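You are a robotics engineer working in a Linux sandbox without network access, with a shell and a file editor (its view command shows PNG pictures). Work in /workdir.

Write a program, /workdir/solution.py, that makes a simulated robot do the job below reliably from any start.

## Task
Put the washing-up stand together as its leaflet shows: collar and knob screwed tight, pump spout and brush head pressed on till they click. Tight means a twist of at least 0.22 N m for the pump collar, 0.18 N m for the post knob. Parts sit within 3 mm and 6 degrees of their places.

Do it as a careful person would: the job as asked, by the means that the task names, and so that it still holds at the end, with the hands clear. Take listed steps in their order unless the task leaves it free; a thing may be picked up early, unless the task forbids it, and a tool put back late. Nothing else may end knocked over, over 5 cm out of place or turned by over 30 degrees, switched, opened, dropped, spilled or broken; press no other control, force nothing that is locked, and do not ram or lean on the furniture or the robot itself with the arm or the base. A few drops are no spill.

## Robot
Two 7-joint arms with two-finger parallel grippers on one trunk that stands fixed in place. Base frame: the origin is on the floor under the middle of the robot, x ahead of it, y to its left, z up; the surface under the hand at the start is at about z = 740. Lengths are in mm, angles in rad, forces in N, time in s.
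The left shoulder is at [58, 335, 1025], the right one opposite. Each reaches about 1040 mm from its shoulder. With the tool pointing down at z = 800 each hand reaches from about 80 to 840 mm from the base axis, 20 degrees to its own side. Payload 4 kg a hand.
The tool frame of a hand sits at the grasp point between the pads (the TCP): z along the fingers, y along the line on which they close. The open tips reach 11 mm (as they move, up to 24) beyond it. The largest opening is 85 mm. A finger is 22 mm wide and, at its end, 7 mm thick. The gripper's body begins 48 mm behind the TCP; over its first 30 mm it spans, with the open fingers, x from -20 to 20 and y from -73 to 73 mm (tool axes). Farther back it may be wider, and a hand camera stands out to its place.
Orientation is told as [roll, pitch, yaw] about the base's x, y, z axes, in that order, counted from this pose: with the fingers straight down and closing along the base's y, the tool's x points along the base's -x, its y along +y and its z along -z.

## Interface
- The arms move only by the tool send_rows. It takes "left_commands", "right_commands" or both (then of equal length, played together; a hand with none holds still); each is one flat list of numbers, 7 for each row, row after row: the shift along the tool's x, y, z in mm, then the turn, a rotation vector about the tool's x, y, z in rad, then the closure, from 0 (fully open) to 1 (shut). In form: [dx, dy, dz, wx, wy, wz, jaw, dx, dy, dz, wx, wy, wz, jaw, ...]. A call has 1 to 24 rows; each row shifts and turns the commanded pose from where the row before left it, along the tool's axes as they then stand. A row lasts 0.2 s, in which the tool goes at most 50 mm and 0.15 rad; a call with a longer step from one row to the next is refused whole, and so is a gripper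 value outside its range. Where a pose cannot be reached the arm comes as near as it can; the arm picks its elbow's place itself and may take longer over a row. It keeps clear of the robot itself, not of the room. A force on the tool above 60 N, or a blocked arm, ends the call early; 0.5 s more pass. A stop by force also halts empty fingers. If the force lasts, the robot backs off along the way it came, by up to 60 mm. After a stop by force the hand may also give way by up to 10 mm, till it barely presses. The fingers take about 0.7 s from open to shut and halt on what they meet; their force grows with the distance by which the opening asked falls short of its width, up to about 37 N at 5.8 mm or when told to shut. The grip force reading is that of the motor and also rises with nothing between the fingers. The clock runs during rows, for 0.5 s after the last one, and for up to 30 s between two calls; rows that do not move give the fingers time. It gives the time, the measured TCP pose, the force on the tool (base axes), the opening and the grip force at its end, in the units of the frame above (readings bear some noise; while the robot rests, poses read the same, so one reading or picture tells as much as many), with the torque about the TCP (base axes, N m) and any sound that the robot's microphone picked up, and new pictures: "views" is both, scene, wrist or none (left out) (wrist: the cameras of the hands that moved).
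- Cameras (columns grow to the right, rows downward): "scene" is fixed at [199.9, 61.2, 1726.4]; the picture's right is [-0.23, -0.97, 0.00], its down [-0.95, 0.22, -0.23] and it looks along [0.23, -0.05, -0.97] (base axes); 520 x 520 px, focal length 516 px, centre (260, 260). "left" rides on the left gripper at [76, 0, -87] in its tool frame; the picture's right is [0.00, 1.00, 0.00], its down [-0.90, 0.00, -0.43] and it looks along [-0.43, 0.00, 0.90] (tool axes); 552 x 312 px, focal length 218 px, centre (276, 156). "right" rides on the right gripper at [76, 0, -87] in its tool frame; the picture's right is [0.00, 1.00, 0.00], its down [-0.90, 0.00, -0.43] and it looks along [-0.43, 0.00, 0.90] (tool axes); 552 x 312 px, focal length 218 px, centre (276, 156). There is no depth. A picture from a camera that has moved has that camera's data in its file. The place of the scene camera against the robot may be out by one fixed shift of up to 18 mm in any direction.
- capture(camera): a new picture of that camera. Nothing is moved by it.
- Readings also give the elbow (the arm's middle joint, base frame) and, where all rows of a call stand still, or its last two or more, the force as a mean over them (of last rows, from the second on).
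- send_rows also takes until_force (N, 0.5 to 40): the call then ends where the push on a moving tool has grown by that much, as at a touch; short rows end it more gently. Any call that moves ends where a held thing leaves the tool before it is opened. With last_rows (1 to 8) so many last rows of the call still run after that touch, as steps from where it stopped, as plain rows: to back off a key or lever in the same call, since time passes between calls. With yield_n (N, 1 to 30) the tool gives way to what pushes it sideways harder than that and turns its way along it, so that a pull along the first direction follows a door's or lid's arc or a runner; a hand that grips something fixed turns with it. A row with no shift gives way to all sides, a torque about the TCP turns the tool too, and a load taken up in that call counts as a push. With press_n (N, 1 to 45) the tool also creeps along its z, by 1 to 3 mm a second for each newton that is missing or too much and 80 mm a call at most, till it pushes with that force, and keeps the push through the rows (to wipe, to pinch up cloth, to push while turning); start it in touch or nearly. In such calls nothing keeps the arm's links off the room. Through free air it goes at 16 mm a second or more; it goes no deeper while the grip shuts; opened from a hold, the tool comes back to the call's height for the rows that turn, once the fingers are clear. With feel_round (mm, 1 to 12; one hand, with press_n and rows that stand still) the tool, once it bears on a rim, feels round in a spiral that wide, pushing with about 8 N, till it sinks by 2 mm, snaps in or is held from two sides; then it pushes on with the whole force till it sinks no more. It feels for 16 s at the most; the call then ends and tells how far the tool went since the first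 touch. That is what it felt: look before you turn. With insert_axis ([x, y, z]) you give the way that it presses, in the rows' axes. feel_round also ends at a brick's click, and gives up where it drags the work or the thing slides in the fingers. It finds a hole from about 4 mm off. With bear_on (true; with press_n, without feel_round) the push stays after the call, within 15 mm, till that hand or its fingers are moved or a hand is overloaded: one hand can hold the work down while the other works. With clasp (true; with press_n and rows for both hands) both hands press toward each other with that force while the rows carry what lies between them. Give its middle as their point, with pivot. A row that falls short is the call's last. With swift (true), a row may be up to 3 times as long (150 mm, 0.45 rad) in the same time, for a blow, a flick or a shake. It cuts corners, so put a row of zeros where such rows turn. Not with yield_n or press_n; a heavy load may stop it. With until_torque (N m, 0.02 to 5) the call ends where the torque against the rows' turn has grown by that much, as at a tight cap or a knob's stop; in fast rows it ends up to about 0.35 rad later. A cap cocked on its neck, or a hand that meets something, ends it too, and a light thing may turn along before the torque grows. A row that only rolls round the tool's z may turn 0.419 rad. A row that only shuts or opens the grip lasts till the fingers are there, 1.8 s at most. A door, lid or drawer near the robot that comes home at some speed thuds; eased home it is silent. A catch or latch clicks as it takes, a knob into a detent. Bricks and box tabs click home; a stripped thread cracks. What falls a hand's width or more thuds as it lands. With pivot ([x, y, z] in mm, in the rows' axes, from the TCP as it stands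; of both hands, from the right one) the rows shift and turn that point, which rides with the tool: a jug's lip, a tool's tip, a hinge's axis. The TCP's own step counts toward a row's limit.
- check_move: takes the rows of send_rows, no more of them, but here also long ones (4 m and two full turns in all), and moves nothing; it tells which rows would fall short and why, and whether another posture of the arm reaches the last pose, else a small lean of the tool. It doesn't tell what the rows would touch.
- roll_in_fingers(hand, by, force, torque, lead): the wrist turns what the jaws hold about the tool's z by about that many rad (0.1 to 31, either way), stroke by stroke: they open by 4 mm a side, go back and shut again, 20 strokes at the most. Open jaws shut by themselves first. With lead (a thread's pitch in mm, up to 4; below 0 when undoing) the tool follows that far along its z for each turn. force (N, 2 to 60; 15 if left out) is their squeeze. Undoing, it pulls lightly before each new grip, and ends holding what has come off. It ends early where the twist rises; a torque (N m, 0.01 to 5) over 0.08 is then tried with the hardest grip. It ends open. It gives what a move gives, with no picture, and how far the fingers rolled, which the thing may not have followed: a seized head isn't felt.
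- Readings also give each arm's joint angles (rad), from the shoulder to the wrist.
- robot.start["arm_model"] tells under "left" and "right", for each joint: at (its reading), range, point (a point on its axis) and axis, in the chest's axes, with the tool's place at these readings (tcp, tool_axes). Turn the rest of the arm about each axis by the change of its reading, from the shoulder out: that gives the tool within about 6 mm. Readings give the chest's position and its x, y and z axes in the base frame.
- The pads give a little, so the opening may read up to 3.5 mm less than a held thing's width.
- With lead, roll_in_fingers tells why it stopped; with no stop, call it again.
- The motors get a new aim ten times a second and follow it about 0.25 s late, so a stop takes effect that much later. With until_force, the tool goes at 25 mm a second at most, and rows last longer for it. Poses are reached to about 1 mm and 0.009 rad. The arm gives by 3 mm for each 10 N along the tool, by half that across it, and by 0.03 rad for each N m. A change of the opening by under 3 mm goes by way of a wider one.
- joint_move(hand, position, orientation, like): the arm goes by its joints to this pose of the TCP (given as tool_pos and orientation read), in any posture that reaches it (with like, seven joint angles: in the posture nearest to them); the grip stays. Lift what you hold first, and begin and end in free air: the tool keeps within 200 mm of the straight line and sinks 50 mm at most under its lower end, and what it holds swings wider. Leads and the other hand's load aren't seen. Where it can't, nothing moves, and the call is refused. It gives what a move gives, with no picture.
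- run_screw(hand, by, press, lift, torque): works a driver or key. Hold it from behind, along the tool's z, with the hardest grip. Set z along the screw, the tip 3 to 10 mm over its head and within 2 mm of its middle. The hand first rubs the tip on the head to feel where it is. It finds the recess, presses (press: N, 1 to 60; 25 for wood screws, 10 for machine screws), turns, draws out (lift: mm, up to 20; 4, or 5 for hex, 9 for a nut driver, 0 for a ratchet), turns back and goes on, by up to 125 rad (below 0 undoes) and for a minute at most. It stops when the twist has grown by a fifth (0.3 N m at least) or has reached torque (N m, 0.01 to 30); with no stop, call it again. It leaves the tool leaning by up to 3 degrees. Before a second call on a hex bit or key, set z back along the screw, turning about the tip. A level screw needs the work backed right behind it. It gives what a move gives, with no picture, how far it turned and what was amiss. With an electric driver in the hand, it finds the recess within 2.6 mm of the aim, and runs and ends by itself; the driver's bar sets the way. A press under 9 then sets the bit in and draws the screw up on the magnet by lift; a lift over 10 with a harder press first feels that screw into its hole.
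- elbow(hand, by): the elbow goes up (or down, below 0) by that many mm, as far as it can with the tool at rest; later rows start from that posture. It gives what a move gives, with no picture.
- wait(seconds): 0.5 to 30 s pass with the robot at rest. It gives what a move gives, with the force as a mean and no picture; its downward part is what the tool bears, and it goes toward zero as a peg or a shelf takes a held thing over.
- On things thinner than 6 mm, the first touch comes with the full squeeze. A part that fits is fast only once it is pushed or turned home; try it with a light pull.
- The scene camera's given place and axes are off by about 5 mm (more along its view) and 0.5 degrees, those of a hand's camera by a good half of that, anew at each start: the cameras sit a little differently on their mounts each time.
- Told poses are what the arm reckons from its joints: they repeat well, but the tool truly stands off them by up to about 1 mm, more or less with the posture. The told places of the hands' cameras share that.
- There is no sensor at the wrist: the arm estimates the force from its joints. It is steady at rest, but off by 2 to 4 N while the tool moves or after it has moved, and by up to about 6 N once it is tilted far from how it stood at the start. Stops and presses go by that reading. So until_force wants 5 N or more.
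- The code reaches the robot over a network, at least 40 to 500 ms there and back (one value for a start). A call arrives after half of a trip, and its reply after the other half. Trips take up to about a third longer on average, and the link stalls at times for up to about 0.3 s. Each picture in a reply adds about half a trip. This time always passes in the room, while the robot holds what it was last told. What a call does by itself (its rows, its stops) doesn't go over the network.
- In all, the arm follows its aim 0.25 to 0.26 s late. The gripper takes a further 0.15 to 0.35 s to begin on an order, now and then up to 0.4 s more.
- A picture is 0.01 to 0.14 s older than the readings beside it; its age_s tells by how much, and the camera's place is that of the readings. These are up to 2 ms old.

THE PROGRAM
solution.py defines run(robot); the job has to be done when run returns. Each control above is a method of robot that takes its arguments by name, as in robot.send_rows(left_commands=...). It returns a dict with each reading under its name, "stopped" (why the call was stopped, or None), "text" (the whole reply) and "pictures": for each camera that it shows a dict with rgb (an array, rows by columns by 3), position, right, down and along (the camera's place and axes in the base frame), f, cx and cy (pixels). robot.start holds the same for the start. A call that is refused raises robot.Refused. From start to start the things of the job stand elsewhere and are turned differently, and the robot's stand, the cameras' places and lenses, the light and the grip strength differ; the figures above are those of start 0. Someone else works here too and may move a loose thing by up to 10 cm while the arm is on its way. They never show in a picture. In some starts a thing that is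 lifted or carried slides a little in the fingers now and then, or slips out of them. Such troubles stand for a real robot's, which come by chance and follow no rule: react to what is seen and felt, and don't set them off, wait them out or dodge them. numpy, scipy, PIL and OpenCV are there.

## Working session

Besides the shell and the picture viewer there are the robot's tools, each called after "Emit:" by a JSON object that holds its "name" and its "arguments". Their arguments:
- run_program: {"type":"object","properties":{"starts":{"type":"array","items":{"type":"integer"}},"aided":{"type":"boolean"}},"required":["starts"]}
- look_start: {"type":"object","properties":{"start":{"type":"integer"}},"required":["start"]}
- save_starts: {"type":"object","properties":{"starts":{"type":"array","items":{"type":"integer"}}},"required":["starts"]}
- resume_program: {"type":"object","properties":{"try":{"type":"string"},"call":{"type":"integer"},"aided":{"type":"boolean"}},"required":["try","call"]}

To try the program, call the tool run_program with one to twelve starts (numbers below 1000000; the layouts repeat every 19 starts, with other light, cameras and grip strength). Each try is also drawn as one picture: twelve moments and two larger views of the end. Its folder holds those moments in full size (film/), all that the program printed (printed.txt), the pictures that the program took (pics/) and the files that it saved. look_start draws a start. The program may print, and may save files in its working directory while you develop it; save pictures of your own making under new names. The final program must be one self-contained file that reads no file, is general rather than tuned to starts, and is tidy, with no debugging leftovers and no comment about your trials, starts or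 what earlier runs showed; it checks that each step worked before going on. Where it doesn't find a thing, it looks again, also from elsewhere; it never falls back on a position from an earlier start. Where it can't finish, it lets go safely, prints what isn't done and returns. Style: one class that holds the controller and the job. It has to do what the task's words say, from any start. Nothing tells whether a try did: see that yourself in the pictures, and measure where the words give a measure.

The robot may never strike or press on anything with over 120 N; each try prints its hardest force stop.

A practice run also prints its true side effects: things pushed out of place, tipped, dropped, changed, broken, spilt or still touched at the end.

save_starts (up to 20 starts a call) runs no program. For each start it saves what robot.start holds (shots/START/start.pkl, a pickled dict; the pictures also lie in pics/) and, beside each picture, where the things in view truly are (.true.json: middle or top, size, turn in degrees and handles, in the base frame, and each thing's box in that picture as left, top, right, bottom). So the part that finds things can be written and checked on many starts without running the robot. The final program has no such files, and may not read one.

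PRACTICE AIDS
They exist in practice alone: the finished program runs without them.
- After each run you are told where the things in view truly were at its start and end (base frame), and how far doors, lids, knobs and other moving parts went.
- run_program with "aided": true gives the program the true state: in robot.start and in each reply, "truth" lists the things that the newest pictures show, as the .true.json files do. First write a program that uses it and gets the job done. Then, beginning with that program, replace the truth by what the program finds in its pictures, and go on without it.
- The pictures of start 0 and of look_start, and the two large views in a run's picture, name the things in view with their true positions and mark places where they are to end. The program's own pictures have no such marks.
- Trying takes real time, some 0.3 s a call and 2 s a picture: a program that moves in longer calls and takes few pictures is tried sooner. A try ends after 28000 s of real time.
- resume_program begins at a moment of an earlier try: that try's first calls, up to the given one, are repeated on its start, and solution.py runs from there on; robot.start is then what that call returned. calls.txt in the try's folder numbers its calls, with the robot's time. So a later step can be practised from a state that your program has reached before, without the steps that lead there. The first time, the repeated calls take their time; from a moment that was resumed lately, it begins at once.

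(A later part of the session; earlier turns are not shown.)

```bash
cd /workdir && wc -l src/*.py && ls dev runs | head -150
```

```text
  260 src/a_geom.py
   79 src/ab_parts.py
  164 src/b_fit.py
  172 src/c_find.py
  132 src/d_arm.py
  189 src/e_control.py
  186 src/f_job.py
  193 src/g_grasp.py
  205 src/h_fit.py
 1580 total
dev:
build.sh
col.py
core.py
det.py
det2.py
dimf.py
dims.py
ed.py
fake.py
gt.pkl
gt.py
hooks.py
l.sh
lib0.py
lines.py
mont.py
mount9left.npy
off.py
par.sh
plans.py
plans2.py
rect.py
rests.py
show.py
surv.py
truth.py
x_a.py
x_b.py
x_c.py
x_drop.py
x_flip.py
x_survey.py
zoom.py

runs:
002_start1
003_start17
004_start9
005_start9
006_start9
007_start9
008_start10
009_start19
009_start20
009_start21
009_start22
010_start21
011_start19
011_start20
011_start22
011_start23
011_start24
011_start25
011_start26
011_start27
011_start28
012_start29
012_start30
012_start31
012_start32
012_start33
012_start34
012_start35
012_start36
012_start37
013_start19
014_start19
015_start19
016_start19
017_start19
018_start20
018_start23
018_start25
018_start28
019_start38
019_start41
019_start44
019_start45
019_start46
019_start47
019_start49
019_start50
019_start51
019_start52
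019_start53
019_start56
021_start38
021_start41
021_start44
021_start46
021_start49
021_start51
021_start56
022_start57
022_start58
022_start59
022_start60
022_start61
022_start62
022_start63
022_start64
022_start65
022_start66
022_start70
022_start75
```

```bash
cd /workdir && cat src/h_fit.py
```

```text
    # ------------------------------------------------------------- fitting

    def standing_proud(self, hand):
        """How far the load stands above its place."""
        return (self.tool(hand) @ hand.load.pose)[2, 3] - self.home_of(hand.load)[2, 3]

    def aim(self, hand, turned, height):
        """The tool's pose that holds the load so high above its place."""
        return shifted(self.home_of(hand.load) @ turned, height * UP) @ inverse(hand.load.pose)

    def measure_place(self, thing, views):
        """Measures the stand, and the part of it that the thing goes on; tells whether they are there."""
        host = self.parts[thing.on]
        seen = self.measure(self.base, views, CLOSE_BY * [1, 1, 0, 1, 1, 1])
        return host is not self.base and self.measure(host, views, SEATED + host.sway) or seen

    def line_up(self, hand, turned):
        """Brings the load to just above the mouth of its place."""
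        thing = hand.load
        for _ in range(4):
            views = self.study(hand, self.aim(hand, turned, thing.depth + HOVER))
            self.check_grip(hand, views)
            if self.notice_changes(hand, views):
                continue
            if not self.measure_place(thing, views):
                self.find_again(self.base, hand)
                continue
            for height in (8, 2.5):
                self.follow(hand, [self.aim(hand, turned, thing.depth + height)], 6)
            return
        raise RuntimeError(f"the place for the {thing.name} is not to be made out")

    def sink(self, hand, till):
        """Lowers the load with a light push, feeling round where it catches; tells whether it got there."""
        catches = 0
        while catches < 2:
            before = self.standing_proud(hand)
            self.press(hand, LIGHT_PUSH, np.clip((before - till) / 7 + 1.2, 1.2, 3))
            if self.standing_proud(hand) > max(till, before - 6):
                before = self.standing_proud(hand)
                self.press(hand, LIGHT_PUSH, 1, feel_round=3)
                catches += 1 if self.standing_proud(hand) < before - 1.5 else 2
            if self.standing_proud(hand) <= till:
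                return self.standing_proud(hand) > -4
        return False

    def seat(self, hand, turned):
        """Slides the load into its place as far as it goes with a light push."""
        thing = hand.load
        self.clicked = False
        for _ in range(4):
            self.line_up(hand, turned)
            if thing.depth > 50:
                self.follow(hand, [self.aim(hand, turned, 32)], 5, until_force=9)
            if self.sink(hand, thing.loose + 2.5) or self.clicked:
                return
            self.ease_off(hand)
            self.shift(hand, (thing.depth + HOVER - self.standing_proud(hand)) * UP, 8)
        raise RuntimeError(f"the {thing.name} does not go into its place")

    def click(self, hand):
        """Presses the load on till it clicks: first in the grip, then with the finger tips on its top."""
        thing, grip = hand.load, hand.load.pose
        for force in (13, 17):
            if not self.clicked:
                self.press(hand, force, 1.6)
        self.release(hand)
        if not self.clicked:
            above = self.tool(hand)
            self.set_gap(hand, 0)
            self.follow(hand, [thing.pose @ inverse(grip)], 5, until_force=8)
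            for force in (20, 30, 40):
                if not self.clicked:
                    self.press(hand, force, 1.4)
            self.follow(hand, [above], 10)
            self.set_gap(hand, 60)
        return self.clicked

    def wrist_room(self, hand, spot):
        """The widest span of the wrist's roll in which the hand, standing at the spot, is clear."""
        rolls = np.pi + STROKE * np.linspace(-0.5, 0.5, 13)
        heading, obstacles = posture(hand, self.tool(hand)).heading, self.obstacles(hand)
        gap = hand.load.width + OPEN_WIDE
        spans, count = ndimage.label([self.clearance(tool_pose(spot, heading + roll), gap, obstacles) > 1
                                      for roll in rolls])
        free = rolls[spans == 1 + np.bincount(spans)[1:].argmax()] if count else []
        return (free[0], free[-1]) if len(free) > 2 else self.roll(hand) + np.array([-0.2, 0.2])

    def screw(self, hand):
        """Turns the load down its thread, stroke by stroke, till it has twice resisted more than its twist."""
        self.ease_off(hand)
        grip = hand.load.pose
        lowest = (self.home_of(hand.load) @ inverse(grip))[2, 3]
        axis = self.home_of(hand.load)[:2, 3]
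        end, begin = self.wrist_room(hand, (*axis, lowest))
        thing, stops, rolled = self.unload(hand), 0, 0
        while stops < 2 and rolled < 4 * np.pi * thing.loose / thing.lead:
            stroke = float(np.clip(self.roll(hand) - end, 0.3, 0.8 if stops else STROKE))
            reply = self.call("roll_in_fingers", hand=hand.name, by=stroke, force=60, lead=thing.lead,
                              torque=thing.twist * (1.6 if stops else 1.35))
            stops, rolled = stops + ("twist" in str(reply["stopped"])), rolled + stroke
            hand.closure = 1 - self.gap(hand) / 85
            spot = (*axis, max(lowest, self.tool(hand)[2, 3]))
            start = tool_pose(spot, posture(hand, tool_pose(spot, 0)).heading + begin)
            self.follow(hand, swing(hand, self.tool(hand), self.roll(hand), start))
        self.follow(hand, [self.tool(hand) @ clear_of(thing, grip)], 12)
        return stops > 0

    def in_place(self, thing, hand, turned):
        """Looks at the thing from two sides; tells whether it sits where it belongs."""
        thing.pose = self.home_of(thing) @ turned
        views = self.study(hand, self.tool(hand))
        self.measure_place(thing, views)
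        thing.pose = self.home_of(thing) @ turned
        free = copy(thing)
        if not self.measure(free, views, SEATED + thing.sway, ANYHOW):
            raise LookupError(f"the {thing.name} is not in its place")
        offset = inverse(thing.pose) @ free.pose
        miss = np.linalg.norm((carry(offset, thing.middle) - thing.middle) * (1, 1, 0.6))  # height is seen less well
        askew = np.linalg.norm(turn_vector(offset)) if thing.symmetry else lean_of(offset)
        if miss < NEAR_ENOUGH and askew < SQUARE_ENOUGH:
            self.measure(thing, views, SEATED + thing.sway)
            return True
        thing.pose = free.pose
        return False

    def fasten(self, hand):
        """Makes the seated load fast in the way that it needs, and lets go; tells whether it is fast."""
        if hand.load.twist:
            return self.screw(hand)
        if hand.load.loose:
            return self.click(hand)
        self.release(hand)
        return True

    # ----------------------------------------------------------------- job

    def fetch(self, thing):
        """Brings the thing into its place, by way of the table where it must be turned first; gives the plan."""
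        for _ in range(10):
            self.burdens.clear()
            direct = self.plan_home(thing)
            plan = direct or self.plan_detour(thing)
            if plan is None:
                break
            try:
                if self.take(thing, plan):
                    if direct:
                        self.seat(plan.hand, plan.turned)
                        return plan
                    self.set_down(plan.hand, plan.goal @ plan.turned)
            except LookupError:
                self.find_again(thing, plan.hand)
        raise RuntimeError(f"neither hand can bring the {thing.name} to its place")

    def mount(self, thing):
        """Fetches one part and fixes it in its place, starting afresh where that fails."""
        self.unmoved, self.shunned = ["leaflet"], []
        for attempt in range(4):
            for hand in (self.left, self.right):
                if hand.load:
                    self.put_aside(hand)
            if attempt or thing.pose is None:
                self.find_again(thing, self.left if thing.pose is None or thing.pose[1, 3] > 0 else self.right)
            try:
                plan = self.fetch(thing)
                fast = self.fasten(plan.hand)
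                thing.fitted = self.in_place(thing, plan.hand, plan.turned) and fast
            except (LookupError, RuntimeError) as trouble:
                fault = str(trouble)
                continue
            if thing.fitted:
                return
            fault = f"the {thing.name} does not sit {'right' if fast else 'fast'}"
            if thing.twist or thing.loose and fast:
                break
        raise RuntimeError(fault)

    def withdraw(self, hand):
        """Puts down what the hand still holds and takes the hand clear."""
        with suppress(RuntimeError, LookupError):
            if hand.load:
                self.put_aside(hand)
        with suppress(RuntimeError, LookupError):
            if hand.load:
                self.shift(hand, (TABLE - self.tool(hand)[2, 3]) * UP, until_force=LIGHT_PUSH)
                self.release(hand)
            self.park(hand)

    def run(self):
        try:
            self.survey()
            for hand in (self.right, self.left):
                self.calibrate(hand)
            for name in STEPS:
                self.mount(self.parts[name])
            print("The stand is assembled.")
        except (RuntimeError, self.robot.Refused) as trouble:
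            print(f"Stopped: {trouble}. Not done:", ", ".join(n for n in STEPS if not self.parts[n].fitted))
        for hand in (self.left, self.right):
            self.withdraw(hand)


def run(robot):
    StandAssembler(robot).run()
```

```bash
cd /workdir && cat src/a_geom.py src/ab_parts.py
```

```text
"""Assembles the washing-up stand with two arms, guided by the hand cameras.

Every part is known by its shape alone. It is found by matching that shape to
the edges and colours in the pictures, is measured again from close by just
before it is used, and is checked in the hand and once more in its place.
Lengths are in mm, angles in rad, forces in N; a pose is a 4 x 4 matrix.
"""
from contextlib import suppress
from copy import copy
from itertools import product
from operator import attrgetter
from types import SimpleNamespace as Record

import cv2
import numpy as np
from scipy import ndimage
from scipy.spatial.transform import Rotation
from scipy.special import expit

DEG = np.pi / 180
TABLE = 740.0
UP = np.array([0.0, 0.0, 1.0])
TOOL_DOWN = np.diag([-1.0, 1.0, -1.0])
HOLE_OVERRUN = 0.5  # holes stand this far out of the face that they open
EDGE_SPREAD = 1.0  # pixels
BELIEF, COST = attrgetter("belief"), attrgetter("cost")

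# How freely a pose may change in a fit: three shifts, then three turns.
MOUNT_SLACK = np.array([3, 3, 3, 0.4 * DEG, 0.4 * DEG, 0.4 * DEG])
ON_TABLE = np.array([20, 20, 0, 0, 0, 0.5])
CLOSE_BY = np.array([10, 10, 0.4, 0, 0, 0.2])
LEANING = np.array([10, 10, 0.4, 0.03, 0.03, 0.2])
SEATED = np.array([1.5, 1.5, 0, 0, 0, 0.05])
ANYHOW = np.array([10, 10, 10, 0.05, 0.05, 0.2])
GRIPPED = np.array([1, 0.5, 0, 0, 0, 0.1])
SLID = np.array([5, 0.3, 5, 0, 0.1, 0.1])
TUMBLED = np.array([10, 10, 10, 0.4, 0.4, 0.4])
SWAYING = np.array([0, 0, 0, 0.01, 0.015, 0])  # added for tall parts
HOPS = np.array([6, 6, 6, 0.5, 0.5, 0.5])  # between the poses from which a wide fit sets out

STEPS = ("flask", "grid", "pot", "insert", "handle", "collar", "spout", "head", "post", "bar", "knob")
SEARCH_ORDER = ("block", "leaflet", "post", "flask", "handle", "pot", "head", "grid", "bar", "spout",
                "knob", "insert", "collar")
PACKED = {"insert": 4, "post": 30}  # how high these stand in the packing block
SEEN, SURE, CERTAIN, CLEARLY_BETTER = 0.4, 0.7, 0.9, 0.08  # on the scale of belief, 0 to 1
ROUND_STEP = 15 * DEG  # how finely the ways round a round part are tried
ANY_TILT = np.radians(sorted(range(-180, 180, 10), key=abs))
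ANY_YAW = np.radians(range(0, 360, 30))
OPEN_WIDE, OPEN_ENOUGH, OPEN_BARELY = 24, 14, 6  # openings beyond a part's width
HOVER = 22
ARM_GIVE = 0.3  # mm for each N along the tool
LIGHT_PUSH = 8
STROKE = 2.4  # the wrist's turn between two grips when screwing
NEAR_ENOUGH, SQUARE_ENOUGH = 3, 6 * DEG


# ---------------------------------------------------------------- geometry

def pose(xyz=(0, 0, 0), rot=None):
    out = np.eye(4)
    out[:3, 3] = xyz
    if rot is not None:
        out[:3, :3] = rot
    return out


def turn(vector):
    return Rotation.from_rotvec(vector).as_matrix()


def turn_vector(rot):
    return Rotation.from_matrix(rot[:3, :3]).as_rotvec()


def about_z(angle):
    c, s = np.cos(angle), np.sin(angle)
    return np.array([[c, -s, 0], [s, c, 0], [0, 0, 1]])


def about_y(angle):
    c, s = np.cos(angle), np.sin(angle)
    return np.array([[c, 0, s], [0, 1, 0], [-s, 0, c]])


def inverse(frame):
    return pose(-frame[:3, :3].T @ frame[:3, 3], frame[:3, :3].T)


def carry(frame, points):
    return np.asarray(points, float) @ frame[:3, :3].T + frame[:3, 3]


def shifted(frame, by):
    return pose(frame[:3, 3] + by, frame[:3, :3])


def unit(vectors):
    return vectors / np.maximum(np.linalg.norm(vectors, axis=-1, keepdims=True), 1e-9)


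def wrap(angle, period=2 * np.pi):
    return (angle + period / 2) % period - period / 2


def yaw_of(frame):
    return np.arctan2(-frame[0, 1], frame[1, 1])


def lean_of(frame):
    return np.arccos(np.clip(frame[2, 2], -1, 1))


def on_side(frame):
    return abs(frame[2, 2]) < 0.95


# ------------------------------------------------------------------ shapes

def box(sx, sy, z0, z1, colour=None, at=(0, 0), hole=False, fillet=0):
    return Record(round=False, colour=colour, hole=hole, fillet=fillet,
                  lo=np.array([at[0] - sx / 2, at[1] - sy / 2, z0]),
                  hi=np.array([at[0] + sx / 2, at[1] + sy / 2, z1]))


def lathe(profile, colour=None, at=(0, 0), hole=False):
    """A round solid from (radius, height) pairs, heights rising."""
    r, z = np.array(profile, float).T
    solid = box(2 * r.max(), 2 * r.max(), z[0], z[-1], colour, at, hole)
    solid.round, solid.r, solid.z, solid.at = True, r, z, np.array([*at, 0.0])
    return solid


def disc(radius, z0, z1, colour=None, at=(0, 0), hole=False):
    return lathe([(radius, z0), (radius, z1)], colour, at, hole)


def solid_distance(solid, points):
    x, y, z = points[..., 0], points[..., 1], points[..., 2]
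    gaps = [np.maximum(solid.lo[2] - z, z - solid.hi[2])]
    if solid.round:
        gaps.append(np.hypot(x - solid.at[0], y - solid.at[1]) - np.interp(z, solid.z, solid.r))
    else:
        gaps.append(np.maximum(solid.lo[0] - x, x - solid.hi[0]))
        gaps.append(np.maximum(solid.lo[1] - y, y - solid.hi[1]))
    outside = np.sqrt(sum(np.maximum(g + solid.fillet, 0) ** 2 for g in gaps))
    return outside + np.minimum(np.maximum.reduce(gaps), -solid.fillet)


def distance(shape, points):
    """Signed distance from points, given in the shape's frame, to the shape."""
    out = np.minimum.reduce([solid_distance(s, points) for s in shape if not s.hole])
    for solid in shape:
        if solid.hole:
            out = np.maximum(out, -solid_distance(solid, points))
    return out


def bounds(shape):
    return (np.min([s.lo for s in shape if not s.hole], axis=0),
            np.max([s.hi for s in shape if not s.hole], axis=0))


def corners(shape):
    return np.array([[x, y, z] for s in shape for x in (s.lo[0], s.hi[0])
                     for y in (s.lo[1], s.hi[1]) for z in (s.lo[2], s.hi[2])])


def ray_span(lo, hi, points, rays):
    """Where rays from the points enter and leave a box."""
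    rays = np.where(np.abs(rays) < 1e-9, 1e-9, rays)
    a, b = (lo - points) / rays, (hi - points) / rays
    return np.maximum(np.minimum(a, b).max(1), 0), np.maximum(a, b).min(1)


def hidden(shape, points, eye):
    """Which points the shape hides from the eye, all in the shape's frame."""
    rays = unit(eye - points)
    out = np.zeros(len(points), bool)
    holes = [s for s in shape if s.hole]
    for solid in shape:
        if solid.hole:
            continue
        near, far = ray_span(solid.lo + 0.1, solid.hi - 0.1, points, rays)
        far = np.minimum(far, np.linalg.norm(eye - points, axis=1))
        test = (far > near) & ~out
        if not (solid.round or solid.fillet or holes):
            out |= test
        elif test.any():
            steps = near[test, None] + (far - near)[test, None] * np.linspace(0.03, 1, 16) ** 1.5
            along = points[test, None] + steps[..., None] * rays[test, None]
            out[test] = (distance([solid] + holes, along) < -0.09).any(1)
    return out


def segment(a, b, spacing):
    length = np.linalg.norm(b - a)
    count = int(np.clip(length / spacing, 1, 40))
    margin = min(0.5, max(0.5 / count, 0.8 * spacing / length))
    return (a + np.linspace(margin, 1 - margin, count)[:, None] * (b - a),
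            np.tile((b - a) / length, (count, 1)))


def solid_edges(solid, eye, spacing):
    """Points and tangents along a solid's creases and its outline."""
    heights = (0, solid.hi[2] - HOLE_OVERRUN) if solid.hole else (solid.lo[2], solid.hi[2])
    if not solid.round:
        ends = np.array([solid.lo + solid.fillet, solid.hi - solid.fillet])
        ends[:, 2] = np.clip(ends[:, 2], *heights)
        for axis in range(3):
            for i, j in ((0, 0), (0, 1), (1, 0), (1, 1)):
                a, b = (ends[np.roll([k, i, j], axis), [0, 1, 2]] for k in (0, 1))
                out = unit(np.cross(b - a, eye - a)) if solid.fillet else 0
                for offset in {solid.fillet, -solid.fillet}:
                    yield segment(a + offset * out, b + offset * out, spacing)
        return
    to_eye = eye - solid.at
    for k, (r, z) in enumerate(zip(solid.r, np.clip(solid.z, *heights))):
        angle = np.linspace(0, 2 * np.pi, 4 * max(2, int(np.pi * r / 2 / spacing)), endpoint=False)
        out = np.column_stack([np.cos(angle), np.sin(angle), 0 * angle])
        if 0 < k < len(solid.z) - 1 and not solid.hole:
            below, above = (out @ to_eye - r > flare * (eye[2] - z)
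                            for flare in (np.diff(solid.r) / np.diff(solid.z))[k - 1:k + 1])
            out = out[below != above]
        yield solid.at + r * out + z * UP, np.cross(UP, out)
    if solid.hole:
        return
    for r0, r1, z0, z1 in zip(solid.r, solid.r[1:], solid.z, solid.z[1:]):
        cosine = (r0 + (r1 - r0) * (eye[2] - z0) / (z1 - z0)) / max(np.hypot(*to_eye[:2]), 1e-6)
        for side in (-1, 1) if abs(cosine) < 0.95 else ():
            out = about_z(np.arctan2(to_eye[1], to_eye[0]) + side * np.arccos(cosine))[:, 0]
            yield segment(solid.at + r0 * out + z0 * UP, solid.at + r1 * out + z1 * UP, spacing)


def surface(shape, spacing):
    """Points spread over the shape's outer faces, and the colour at each."""
    def steps(a, b):
        return np.linspace(a, b, max(2, int(np.ceil((b - a) / spacing)) + 1))

    points, colours = [], []
    for solid in (s for s in shape if not s.hole):
        if solid.round:
            rings = [(np.interp(z, solid.z, solid.r), z) for z in steps(solid.z[0], solid.z[-1])]
            rings += [(r, solid.z[end]) for end in (0, -1) for r in steps(0, solid.r[end])[:-1]]
            own = np.array([solid.at + [r * np.cos(a / r), r * np.sin(a / r), z]
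                            for r, z in np.add(rings, 1e-6) for a in steps(0, 2 * np.pi * r)[:-1]])
        else:
            own = np.stack(np.meshgrid(*map(steps, solid.lo, solid.hi)), -1).reshape(-1, 3)
        own = own[np.abs(distance(shape, own)) < 0.15]
        points.append(own)
        colours += [solid.colour] * len(own)
    return np.concatenate(points), np.array(colours)


def visible_edges(shape, eye, spacing):
    runs = [run for solid in shape for run in solid_edges(solid, eye, spacing)]
    points, tangents = (np.concatenate(column) for column in zip(*runs))
    line = np.concatenate([np.full(len(run[0]), k) for k, run in enumerate(runs)])
    keep = np.abs(distance(shape, points)) < 0.15
    keep[keep] = ~hidden(shape, points[keep], eye)
    return points[keep], tangents[keep], line[keep]


# ------------------------------------------------------------------- parts

def part(name, shape, symmetry, on=None, seat=(0, 0, 0), width=0, low=0, depth=0, bite=19,
         spins=None, tilts=(0, -10, 10, -20, 20), slides=(0,), rests=((0, 0), (90, 0), (180, 0)),
         loose=0, lead=0, twist=0):
    """A part, with its origin under its middle.

    symmetry: the least turn that leaves it the same (0: round). It belongs at
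    seat in the frame of the part named by on, and goes in by depth to get
    there; the last of that way, loose, is pressed or, given a lead and a
    twist, screwed. It is gripped across width; the pads stay above the height
    low, and its axis crosses them bite from their tips. The hand may spin round
    that axis, tilt about its closing line and slide across both. rests: the
    ways in which the part can lie on the table, as its lean and its spin, the
    usual one first. These turns are in degrees.
    """
    cloud, colours = surface(shape, 6 if width else 10)
    middle, turns = np.mean(bounds(shape), axis=0) * UP, np.arange(0, 2 * np.pi - 0.01, symmetry or ROUND_STEP)
    rests = [about_y(lean) @ about_z(spin) for lean, spin in np.radians(rests)]
    return Record(name=name, shape=shape, cloud=cloud, colours=colours, middle=middle, on=on, seat=pose(seat),
                  symmetry=symmetry, flat=0 < symmetry < 2 * np.pi, turns=[pose(rot=about_z(a)) for a in turns],
                  width=width, low=low, depth=depth, bite=bite, loose=loose, lead=lead, twist=twist,
                  spins=turns if spins is None else np.radians(spins), tilts=np.radians(tilts), slides=slides,
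                  rests=[pose(-np.append(rot[:2] @ middle, (cloud @ rot[2]).min()), rot) for rot in rests],
                  sway=SWAYING * (low > 50), pose=None, held=False, fitted=False, slack=ON_TABLE, pivot=np.zeros(3))


def make_parts():
    full, half, quarter = 2 * np.pi, np.pi, np.pi / 2
    slants = (0, -10, 10, -20, 20, -30, 30, -42, 42)
    parts = [
        part("base", [box(249.7, 119.7, 0, 26, "beige"),
                      box(53.5, 53.5, 12.3, 26.5, at=(-85, -12), hole=True),
                      box(73.7, 49.6, 19.6, 26.5, at=(0, -24), hole=True),
                      disc(23.8, 11.5, 26.5, at=(85, -14), hole=True),
                      box(16.6, 16.6, 6, 26.5, at=(0, 36), hole=True)], full, rests=[(0, 0)]),
        part("block", [box(104, 48, 0, 70, "wood")], half, rests=[(0, 0)]),
        part("leaflet", [box(420, 297, -1, 0, "paper")], full, rests=[(63, 90)]),
        part("flask", [box(51.3, 51.3, 0, 79.8, "green", fillet=3), disc(14.9, 79.8, 94, "green"),
                       lathe([(8.3, 4), (8.3, 92.5), (10.7, 94.5)], hole=True)],
             quarter, "base", (-85, -12, 12), width=52, low=38, depth=14),
        part("grid", [box(71.7, 47.8, 0, 16, "brown")]
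             + [box(5, 34.5, -0.5, 16.5, at=(12 * k, 0), hole=True) for k in range(-2, 3)],
             half, "base", (0, -24, 20), width=48, low=8, depth=6, bite=6,
             tilts=(0, -10, 10), slides=(0, -10, 10, -20, 20), rests=[(0, 0), (90, 0), (90, 90)]),
        part("pot", [disc(22.8, 0, 42, "green"), lathe([(15.7, 7.3), (15.7, 40.2), (17.9, 42.5)], hole=True)],
             0, "base", (85, -14, 12), width=45.6, low=17, depth=14, bite=12),
        part("insert", [disc(3, 0, 46, "white"), lathe([(4, 46), (8, 56), (8, 77)], "white"),
                        disc(13.9, 77, 80.2, "white"), disc(7.1, 80.2, 96.3, "white"),
                        lathe([(4, 96.3), (4, 106.5), (3.2, 108)], "steel")],
             0, "flask", (0, 0, 16), width=15, low=81.5, depth=78, bite=8, tilts=slants, rests=[(82, 0)]),
        part("handle", [lathe([(14.8, 0), (14.8, 32), (9, 50), (10.8, 108.8), (7, 112)], "wood"),
                        lathe([(5.4, 112), (5.4, 118.7), (4.2, 121.3)], "wood")],
             0, "pot", (0, 0, 7.6), width=21.2, low=70, depth=35, rests=[(0, 0), (93, 0)]),
        part("collar", [lathe([(18.9, 0), (18.9, 14), (19.4, 16)], "steel"), disc(7.7, 12, 16.5, hole=True),
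                        disc(15.5, -0.5, 13.5, hole=True)],
             0, "flask", (0, 0, 84), width=38.8, low=2.5, depth=41, bite=7, tilts=(0,),
             loose=7.5, lead=2.5, twist=0.22),
        part("spout", [lathe([(11.8, 0), (11.8, 20.7), (9.3, 24.2)], "black"),
                       box(8, 26, 17, 22.3, "black", at=(0, -22.7)), disc(4.3, -0.5, 12, hole=True)],
             full, "collar", (0, 0, 28), width=24, low=2.5, depth=12, bite=10, loose=7,
             spins=(90, 270, 70, 110, 250, 290), rests=[(0, 0), (90, 13), (90, 167), (180, 0)]),
        part("head", [disc(20.9, 0, 16.5, "wood"), lathe([(18.7, 16.5), (21.2, 36.2)], "straw"),
                      disc(5.3, -0.5, 11, hole=True)],
             0, "handle", (0, 0, 110.3), width=42, low=2.5, depth=11, bite=7, loose=5),
        part("post", [box(15.6, 15.6, 0, 170.5, "brown"), box(9.8, 9.8, 170.5, 181.3, "brown"),
                      disc(2.5, 181.3, 194, "steel")],
             quarter, "base", (0, 36, 6), width=16, low=130, depth=20, tilts=slants, rests=[(90, 0)]),
        part("bar", [box(149.7, 21.7, 0, 12, "brown"), box(10.6, 10.6, -0.5, 12.5, hole=True),
                     disc(4, 12, 26, "steel", at=(66, 0)), disc(4, 12, 26, "steel", at=(-66, 0))],
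             half, "post", (0, 0, 170), width=22, low=2, depth=24, bite=6,
             tilts=(0, -10, 10), slides=(0, -15, 15, -30, 30, -45, 45), rests=[(0, 0), (90, 90), (153, 90), (180, 0)]),
        part("knob", [lathe([(13, 0), (13, 15.4), (10.3, 19)], "black"), disc(3, -0.5, 13, hole=True)],
             0, "bar", (0, 0, 12), width=27, low=2.5, depth=12, bite=7, tilts=(0,),
             loose=6, lead=2, twist=0.18),
    ]
    return {p.name: p for p in parts}
```

```bash
cd /workdir && cat src/b_fit.py src/c_find.py
```

```text
# ------------------------------------------------------ fitting to pictures

def finger_tip(gap):
    """How far the finger tips reach beyond the TCP at an opening."""
    return 24.3 - 57 + np.sqrt(57 ** 2 - (gap / 2 - 5.5) ** 2)


def finger_shape(gap):
    tip, shape = finger_tip(gap), [box(42, 146, -82, -48)]
    for side in (-1, 1):
        shape += [box(23, 8, -48, tip, at=(0, side * (gap / 2 + 4))),
                  box(23, 16, -48, tip - 6, at=(0, side * (gap / 2 + 8))),
                  box(40, 34, -60, tip - 38, at=(0, side * (gap / 2 + 17))),
                  box(40, 70 - gap / 2, -60, tip - 54, at=(0, side * (gap / 4 + 35)))]
    return shape


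def camera_of(view):
    return view.tool @ view.hand.mount


def project(view, points):
    local = carry(inverse(camera_of(view)), points)
    depth = np.maximum(local[..., 2:], 1.0)
    return view.focal * local[..., :2] / depth + view.centre, local


def sample(image, pixels):
    pixels = pixels.astype(np.float32)
    return cv2.remap(image, pixels[..., 0], pixels[..., 1], cv2.INTER_LINEAR,
                     borderMode=cv2.BORDER_REPLICATE)


def in_sight(view, points, others):
    """Which points lie in the picture, hidden neither by the fingers nor by other things."""
    pixels, local = project(view, points)
    keep = (local[:, 2] > 20) & np.all((pixels > 4) & (pixels < view.size - 5), axis=1)
    eye = camera_of(view)[:3, 3]
    for shape, frame in [(view.fingers, view.tool)] + [(o.shape, place_in(o, view)) for o in others]:
        if keep.any():
            back = inverse(frame)
            keep[keep] = ~hidden(shape, carry(back, points[keep]), carry(back, eye))
    return keep


def place_in(thing, view):
    """A held thing's pose is counted from the tool, any other from the robot's base."""
    return view.tool @ thing.pose if thing.held else thing.pose


def match_edges(thing, view, others, reach):
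    """Seeks a picture edge within reach pixels of each visible model edge point."""
    frame, camera = place_in(thing, view), camera_of(view)
    eye = carry(inverse(frame), camera[:3, 3])
    spacing = 2.5 * max(np.linalg.norm(eye - thing.middle), 60) / view.focal
    model, tangents, line = visible_edges(thing.shape, eye, spacing)
    keep = in_sight(view, carry(frame, model), [o for o in others if o.name != thing.name])
    if keep.sum() < 4:
        return None
    model, tangents, line = model[keep], tangents[keep], line[keep]
    pixels = project(view, carry(frame, model))[0]
    ahead = project(view, carry(frame, model + tangents * spacing / 10))[0] - pixels
    length = np.minimum(np.linalg.norm(ahead, axis=1) * 10 / 2.5, 1)
    ahead = unit(ahead)
    normals = np.column_stack([-ahead[:, 1], ahead[:, 0]])

    apart = pixels[None] - pixels[:, None]
    across = np.abs(np.einsum("ijk,ik->ij", apart, normals))
    beside = ((np.abs(np.einsum("ijk,ik->ij", apart, ahead)) < 4) & (np.abs(ahead @ ahead.T) > 0.85)
              & (line[None] != line[:, None]))
    room = np.where(beside, across, 99).min(1)

    offsets = np.arange(-2 * round(reach) - 4, 2 * round(reach) + 5) / 2
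    scan = pixels[:, None] + offsets[None, :, None] * normals[:, None]
    profile = sum(sample(view.image, scan + side * ahead[:, None]) for side in (-1, 0, 1)) / 3
    slope = 2 * ndimage.gaussian_filter1d(profile, 1.5, axis=1, order=1, mode="nearest")
    strength = np.linalg.norm(slope, axis=2)
    before, middle, after = strength[:, 2:-4], strength[:, 3:-3], strength[:, 4:-2]
    peaks = (middle >= before) & (middle > after)
    merit = peaks * middle / (middle + 12) * np.exp(-0.5 * (offsets[3:-3] / (0.8 * reach)) ** 2)
    rows, best = np.arange(len(model)), merit.argmax(1)
    a, b, c = before[rows, best], middle[rows, best], after[rows, best]
    found = offsets[3:-3][best] + 0.25 * np.clip((c - a) / np.maximum(2 * b - a - c, 1e-6), -1, 1)
    clear = peaks[rows, best] * np.clip((b - view.noise) / (3 * view.noise), 0, 1)
    return Record(thing=thing, view=view, model=model, normals=normals, line=line, miss=found,
                  goal=pixels + found[:, None] * normals, clear=clear,
                  weight=length * np.clip((room - 1) / 3, 0.1, 1))


def fit(things, views, others=(), reaches=(5, 3, 2, 2), hand=None):
    """Moves the things, and the hand's camera mount if given, till the edges agree.

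    A thing's slack gives the spread of its six motions about its present pose:
    three shifts, and three turns about its pivot.
    """
    spread = np.concatenate([t.slack for t in things] + ([MOUNT_SLACK] if hand else []))
    prior, moved = 1 / np.maximum(spread, 1e-6) ** 2, np.zeros(len(spread))
    everything = list(things) + [o for o in others if all(o.name != t.name for t in things)]
    for reach in reaches:
        matches = [(k, match_edges(thing, view, everything, reach))
                   for k, thing in enumerate(things) for view in views]
        for scale in (0.8 * reach, 0.5 * reach, 0.3 * reach, 0.25 * reach):
            normal, pull = np.diag(prior), -prior * moved
            for k, match in matches:
                if match is None:
                    continue
                view, frame = match.view, place_in(match.thing, match.view)
                points, camera = carry(frame, match.model), camera_of(view)
                pixels, local = project(view, points)
                error = np.sum((match.goal - pixels) * match.normals, axis=1)
                lateral = np.sum(match.normals * local[:, :2], axis=1) / local[:, 2]
                slope = np.column_stack([match.normals, -lateral]) * (view.focal / local[:, 2:])
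                slope = slope @ camera[:3, :3].T
                axes = view.tool[:3, :3] if match.thing.held else np.eye(3)
                arm = points - carry(frame, match.thing.pivot)
                columns, index = [slope @ axes, np.cross(arm, slope) @ axes], np.arange(6) + 6 * k
                if hand:
                    axes, arm = view.tool[:3, :3], points - camera[:3, 3]
                    columns += [-slope @ axes, -np.cross(arm, slope) @ axes]
                    index = np.r_[index, np.arange(6) + 6 * len(things)]
                rows = np.hstack(columns)
                weight = match.weight * match.clear / (1 + (error / scale) ** 2) ** 1.5 / EDGE_SPREAD ** 2
                normal[np.ix_(index, index)] += rows.T @ (weight[:, None] * rows)
                pull[index] += rows.T @ (weight * error)
            step = np.linalg.solve(normal, pull)
            moved += step
            for thing, own in zip(things, step.reshape(-1, 6)):
                thing.pose = nudged(thing.pose, own, thing.pivot)
            if hand:
                hand.mount = nudged(hand.mount, step[-6:], np.zeros(3))


def nudged(frame, step, pivot):
    rot = turn(step[3:]) @ frame[:3, :3]
    return pose(carry(frame, pivot) + step[:3] - rot @ pivot, rot)


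def edge_tally(thing, views, others):
    """How much of the thing's visible edges the pictures bear out, and how much there is of them."""
    matches = [m for m in (match_edges(thing, view, others, 2) for view in views) if m]
    return (sum(np.sum(m.weight * m.clear * np.exp(-0.5 * m.miss ** 2)) for m in matches),
            sum(m.weight.sum() for m in matches))


def edge_support(thing, views, others):
    agree, total = edge_tally(thing, views, others)
    return agree / (total + 2)


def make_view(picture, hand, tool, gap):
    rgb = picture["rgb"].astype(np.float32)
    image = rgb @ np.array([[0.577, 1.1, 0.6], [0.577, -1.1, 0.6], [0.577, 0, -1.2]], np.float32)
    slope = np.linalg.norm(ndimage.gaussian_filter(image, (1, 0.85, 0), order=(0, 1, 0)), axis=2)
    fingers = [box(*(s.hi - s.lo + 3)[:2], s.lo[2], s.hi[2] + 1.5, at=(s.hi + s.lo)[:2] / 2)
               for s in finger_shape(gap)]
    view = Record(hand=hand, tool=tool, rgb=rgb, image=image, fingers=fingers, focal=picture["f"],
                  centre=np.array([picture["cx"], picture["cy"]]) - 0.5, size=np.array(rgb.shape[1::-1]),
                  noise=max(1.0, 1.3 * np.median(slope)), likeness={}, free=np.ones(rgb.shape[:2], np.float32))
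    for solid in fingers:
        outline = project(view, carry(tool, corners([solid])))[0]
        cv2.fillConvexPoly(view.free, cv2.convexHull(outline.round().astype(np.int32)), 0)
    return view


# ------------------------------------------------------ searching the table

CELL, LEVEL = 3.0, 6.0
AREA_CORNER, AREA_CELLS = np.array([120.0, -520.0]), (270, 380)

# Shade, red against green and yellow against blue, counted from the table's: mean and spread.
COLOURS = {"table": ((0, 0, 0), (0.25, 0.012, 0.015)),
           "beige": ((0.1, 0.07, 0.12), (0.25, 0.015, 0.02)),
           "black": ((-0.88, 0.015, 0.01), (0.2, 0.025, 0.03)),
           "brown": ((-0.72, 0.19, 0.21), (0.22, 0.055, 0.07)),
           "green": ((-0.32, -0.12, 0.055), (0.3, 0.045, 0.03)),
           "paper": ((0.2, 0.05, 0.08), (0.15, 0.015, 0.025)),
           "steel": ((-0.1, 0.035, 0.05), (0.3, 0.016, 0.022)),
           "straw": ((-0.25, 0.14, 0.35), (0.35, 0.03, 0.06)),
           "white": ((0.08, 0.04, 0.06), (0.22, 0.015, 0.02)),
           "wood": ((-0.4, 0.22, 0.39), (0.25, 0.035, 0.06))}


def tone_of(view):
    mix = np.array([[1 / 3, 1, 0.5], [1 / 3, -1, 0.5], [1 / 3, 0, -1]], np.float32)
    return np.log(cv2.GaussianBlur(view.rgb, (0, 0), 0.7) + 20) @ mix


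def table_tone(views):
    """The table's colour as one camera shows it."""
    spots = np.mgrid[250:640:10, -330:400:10, TABLE:TABLE + 1].reshape(3, -1).T
    return np.median(np.concatenate([sample(tone_of(view), project(view, spots)[0][None])[0]
                                     [in_sight(view, spots, [])] for view in views]), axis=0)


def likeness(view, colour):
    """For each pixel, how much it looks like the colour and unlike the table."""
    if colour not in view.likeness:
        tone = tone_of(view) - view.hand.table_tone
        own, table = (np.sum(((tone - mean) / spread) ** 2, axis=2)
                      for mean, spread in (COLOURS[colour], COLOURS["table"]))
        glare = 0.5 * (colour == "steel") * (view.rgb.max(2) > 245)
        view.likeness[colour] = np.maximum(np.exp(-own / 12) * expit((table - own) / 2), glare).astype(np.float32)
    return view.likeness[colour]


def colour_map(views, colour, height):
    """How well the views agree on the colour at each cell of a level plane."""
    total, count = 0, 0.3
    for view in views:
        back = inverse(camera_of(view))
        plane = np.column_stack([CELL * back[:3, 1], CELL * back[:3, 0], carry(back, [*AREA_CORNER, height])])
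        lens = np.array([[view.focal, 0, view.centre[0]], [0, view.focal, view.centre[1]], [0, 0, 1]])
        like, seen = (cv2.warpPerspective(image, lens @ plane, AREA_CELLS[::-1],
                                          flags=cv2.INTER_LINEAR | cv2.WARP_INVERSE_MAP)
                      for image in (likeness(view, colour), view.free))
        rows, columns = np.ogrid[:AREA_CELLS[0], :AREA_CELLS[1]]
        seen *= plane[2, 0] * columns + plane[2, 1] * rows + plane[2, 2] > 30
        total, count = total + like * seen, count + seen
    return total / count


def stencil(shape, rest, top):
    """Points that show the resting shape's colours (weights above 0) and points beside it that don't."""
    solids = [s for s in shape if not s.hole]
    outline = carry(rest, corners(solids))
    lo, hi = outline.min(0) - 12, outline.max(0) + 12
    grid = np.moveaxis(np.mgrid[lo[0]:hi[0]:2, lo[1]:hi[1]:2, LEVEL / 2:min(hi[2], top):LEVEL], 0, -1)
    depth = distance(shape, carry(inverse(rest), grid))
    beside = ~ndimage.binary_dilation((depth < 0).any(2), iterations=2)[..., None]
    spots = []
    for sign, chosen in ((1, (depth > -6) & (depth < 0)), (-1, beside & (depth > 4) & (depth < 10))):
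        points = np.random.default_rng(0).permutation(grid[chosen])[:70]
        nearest = np.argmin([solid_distance(s, carry(inverse(rest), points)) for s in solids], axis=0)
        spots += [(point, solids[k].colour, sign / len(points)) for point, k in zip(points, nearest)]
    return spots


def likely_poses(thing, rest, views, free, yaws=None):
    """The poses at which the colours suit the thing best, as it rests over the free cells."""
    spots = stencil(thing.shape, rest, 125 if thing.width else 30)
    radius = max(np.hypot(*point[:2]) for point, _, _ in spots)
    period = 2 * np.pi if on_side(rest) else thing.symmetry
    if yaws is None:
        yaws = np.linspace(0, period, 1 + int(period / max(5 / radius, 4 * DEG)), endpoint=False)
    pad = int(radius / CELL) + 2
    maps = {key: np.pad(colour_map(views, key[0], TABLE + key[1]) * free, pad)
            for key in {(colour, point[2]) for point, colour, _ in spots}}
    score = np.zeros((len(yaws), *AREA_CELLS), np.float32)
    for plane, yaw in zip(score, yaws):
        for point, colour, weight in spots:
            i, j = pad + np.round((about_z(yaw) @ point)[:2] / CELL).astype(int)
            plane += weight * maps[colour, point[2]][i:i + AREA_CELLS[0], j:j + AREA_CELLS[1]]
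    found, least = [], max(0.05, 0.45 * score.max())
    while len(found) < (5 if thing.width else 8) and score.max() > least:
        k, i, j = np.unravel_index(score.argmax(), score.shape)
        found.append(pose([*(AREA_CORNER + CELL * np.array([i, j])), TABLE], about_z(yaws[k])) @ rest)
        alike = np.abs(wrap(yaws - yaws[k], period or 1)) < 50 * DEG
        score[alike, max(i - 5, 0):i + 6, max(j - 5, 0):j + 6] = 0
    spins = ANY_YAW[(ANY_YAW > 0) & (ANY_YAW < period - 0.1)] if thing.width else ()
    return found + [nudged(first, spin * np.eye(6)[5], thing.middle) for first in found[:1] for spin in spins]


def colour_support(thing, views, others):
    """How well the thing's visible faces show its colours."""
    total, count = 0, 3
    for view in views:
        frame = place_in(thing, view)
        keep = ~hidden(thing.shape, thing.cloud, carry(inverse(frame), camera_of(view)[:3, 3]))
        keep[keep] = in_sight(view, carry(frame, thing.cloud[keep]), [o for o in others if o.name != thing.name])
        for colour in set(thing.colours[keep]):
            pixels = project(view, carry(frame, thing.cloud[keep & (thing.colours == colour)]))[0]
            total += sample(cv2.dilate(likeness(view, colour), None), pixels[None]).sum()
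            count += len(pixels)
    return total / count


def belief(thing, views, others):
    """From 0 to 1: how well the pictures bear out the thing's pose."""
    return edge_support(thing, views, others) * np.sqrt(min(1.0, colour_support(thing, views, others) / 0.5))


def evidence(thing, found, views, others):
    """How much of the pictures a find explains: unlike belief, it is less for a side with less to show."""
    trial = copy(thing)
    trial.pose = found.pose
    agree, total = edge_tally(trial, views, others)
    return (agree - (SEEN - 0.1) * total) * colour_support(trial, views, others) ** 2


def share_in_sight(thing, view, others):
    return np.mean(in_sight(view, carry(thing.pose, thing.cloud), [o for o in others if o.name != thing.name]))


def refined(thing, views, others, slack):
    """The pose near the thing's present one that suits the pictures best, and the belief in it."""
    starts = [(np.zeros(6), (3, 2, 2))]
    if slack.max() > 4:
        starts.append((np.zeros(6), (7, 4, 2, 2)))
        starts += [(side * hop, (4, 3, 2)) for hop in np.diag(HOPS)[slack > 0.7 * HOPS] for side in (-1, 1)]
    best, trial = Record(belief=-1), copy(thing)
    for k, (hop, reaches) in enumerate(starts):
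        trial.slack, trial.pose = slack, nudged(thing.pose, hop, thing.middle)
        fit([trial], views, others, reaches)
        score = belief(trial, views, others)
        if score > best.belief + 0.01:
            best = Record(belief=score, pose=trial.pose)
        if k and best.belief > (CERTAIN if thing.held else SURE):
            break
    return best


def polished(thing, found, views, others, slack):
    """A doubtful find, refined again and again for as long as that raises the belief."""
    trial = copy(thing)
    while found.belief < SURE:
        trial.pose, trial.pivot = found.pose, thing.middle
        better = refined(trial, views, others, slack)
        if better.belief < found.belief + 0.02:
            break
        found = better
    return found


def footprint(things):
    """The cells of the table that lie under the things."""
    cells = np.zeros(AREA_CELLS, np.uint8)
    for thing in things:
        spots = (carry(thing.pose, thing.cloud)[:, :2] - AREA_CORNER) / CELL
        cv2.fillConvexPoly(cells, cv2.convexHull(spots[:, ::-1].round().astype(np.int32)), 1)
    return cells > 0


def overlap(thing, other):
    return np.mean(distance(other.shape, carry(inverse(other.pose) @ thing.pose, thing.cloud)) < -1) > 0.1
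```

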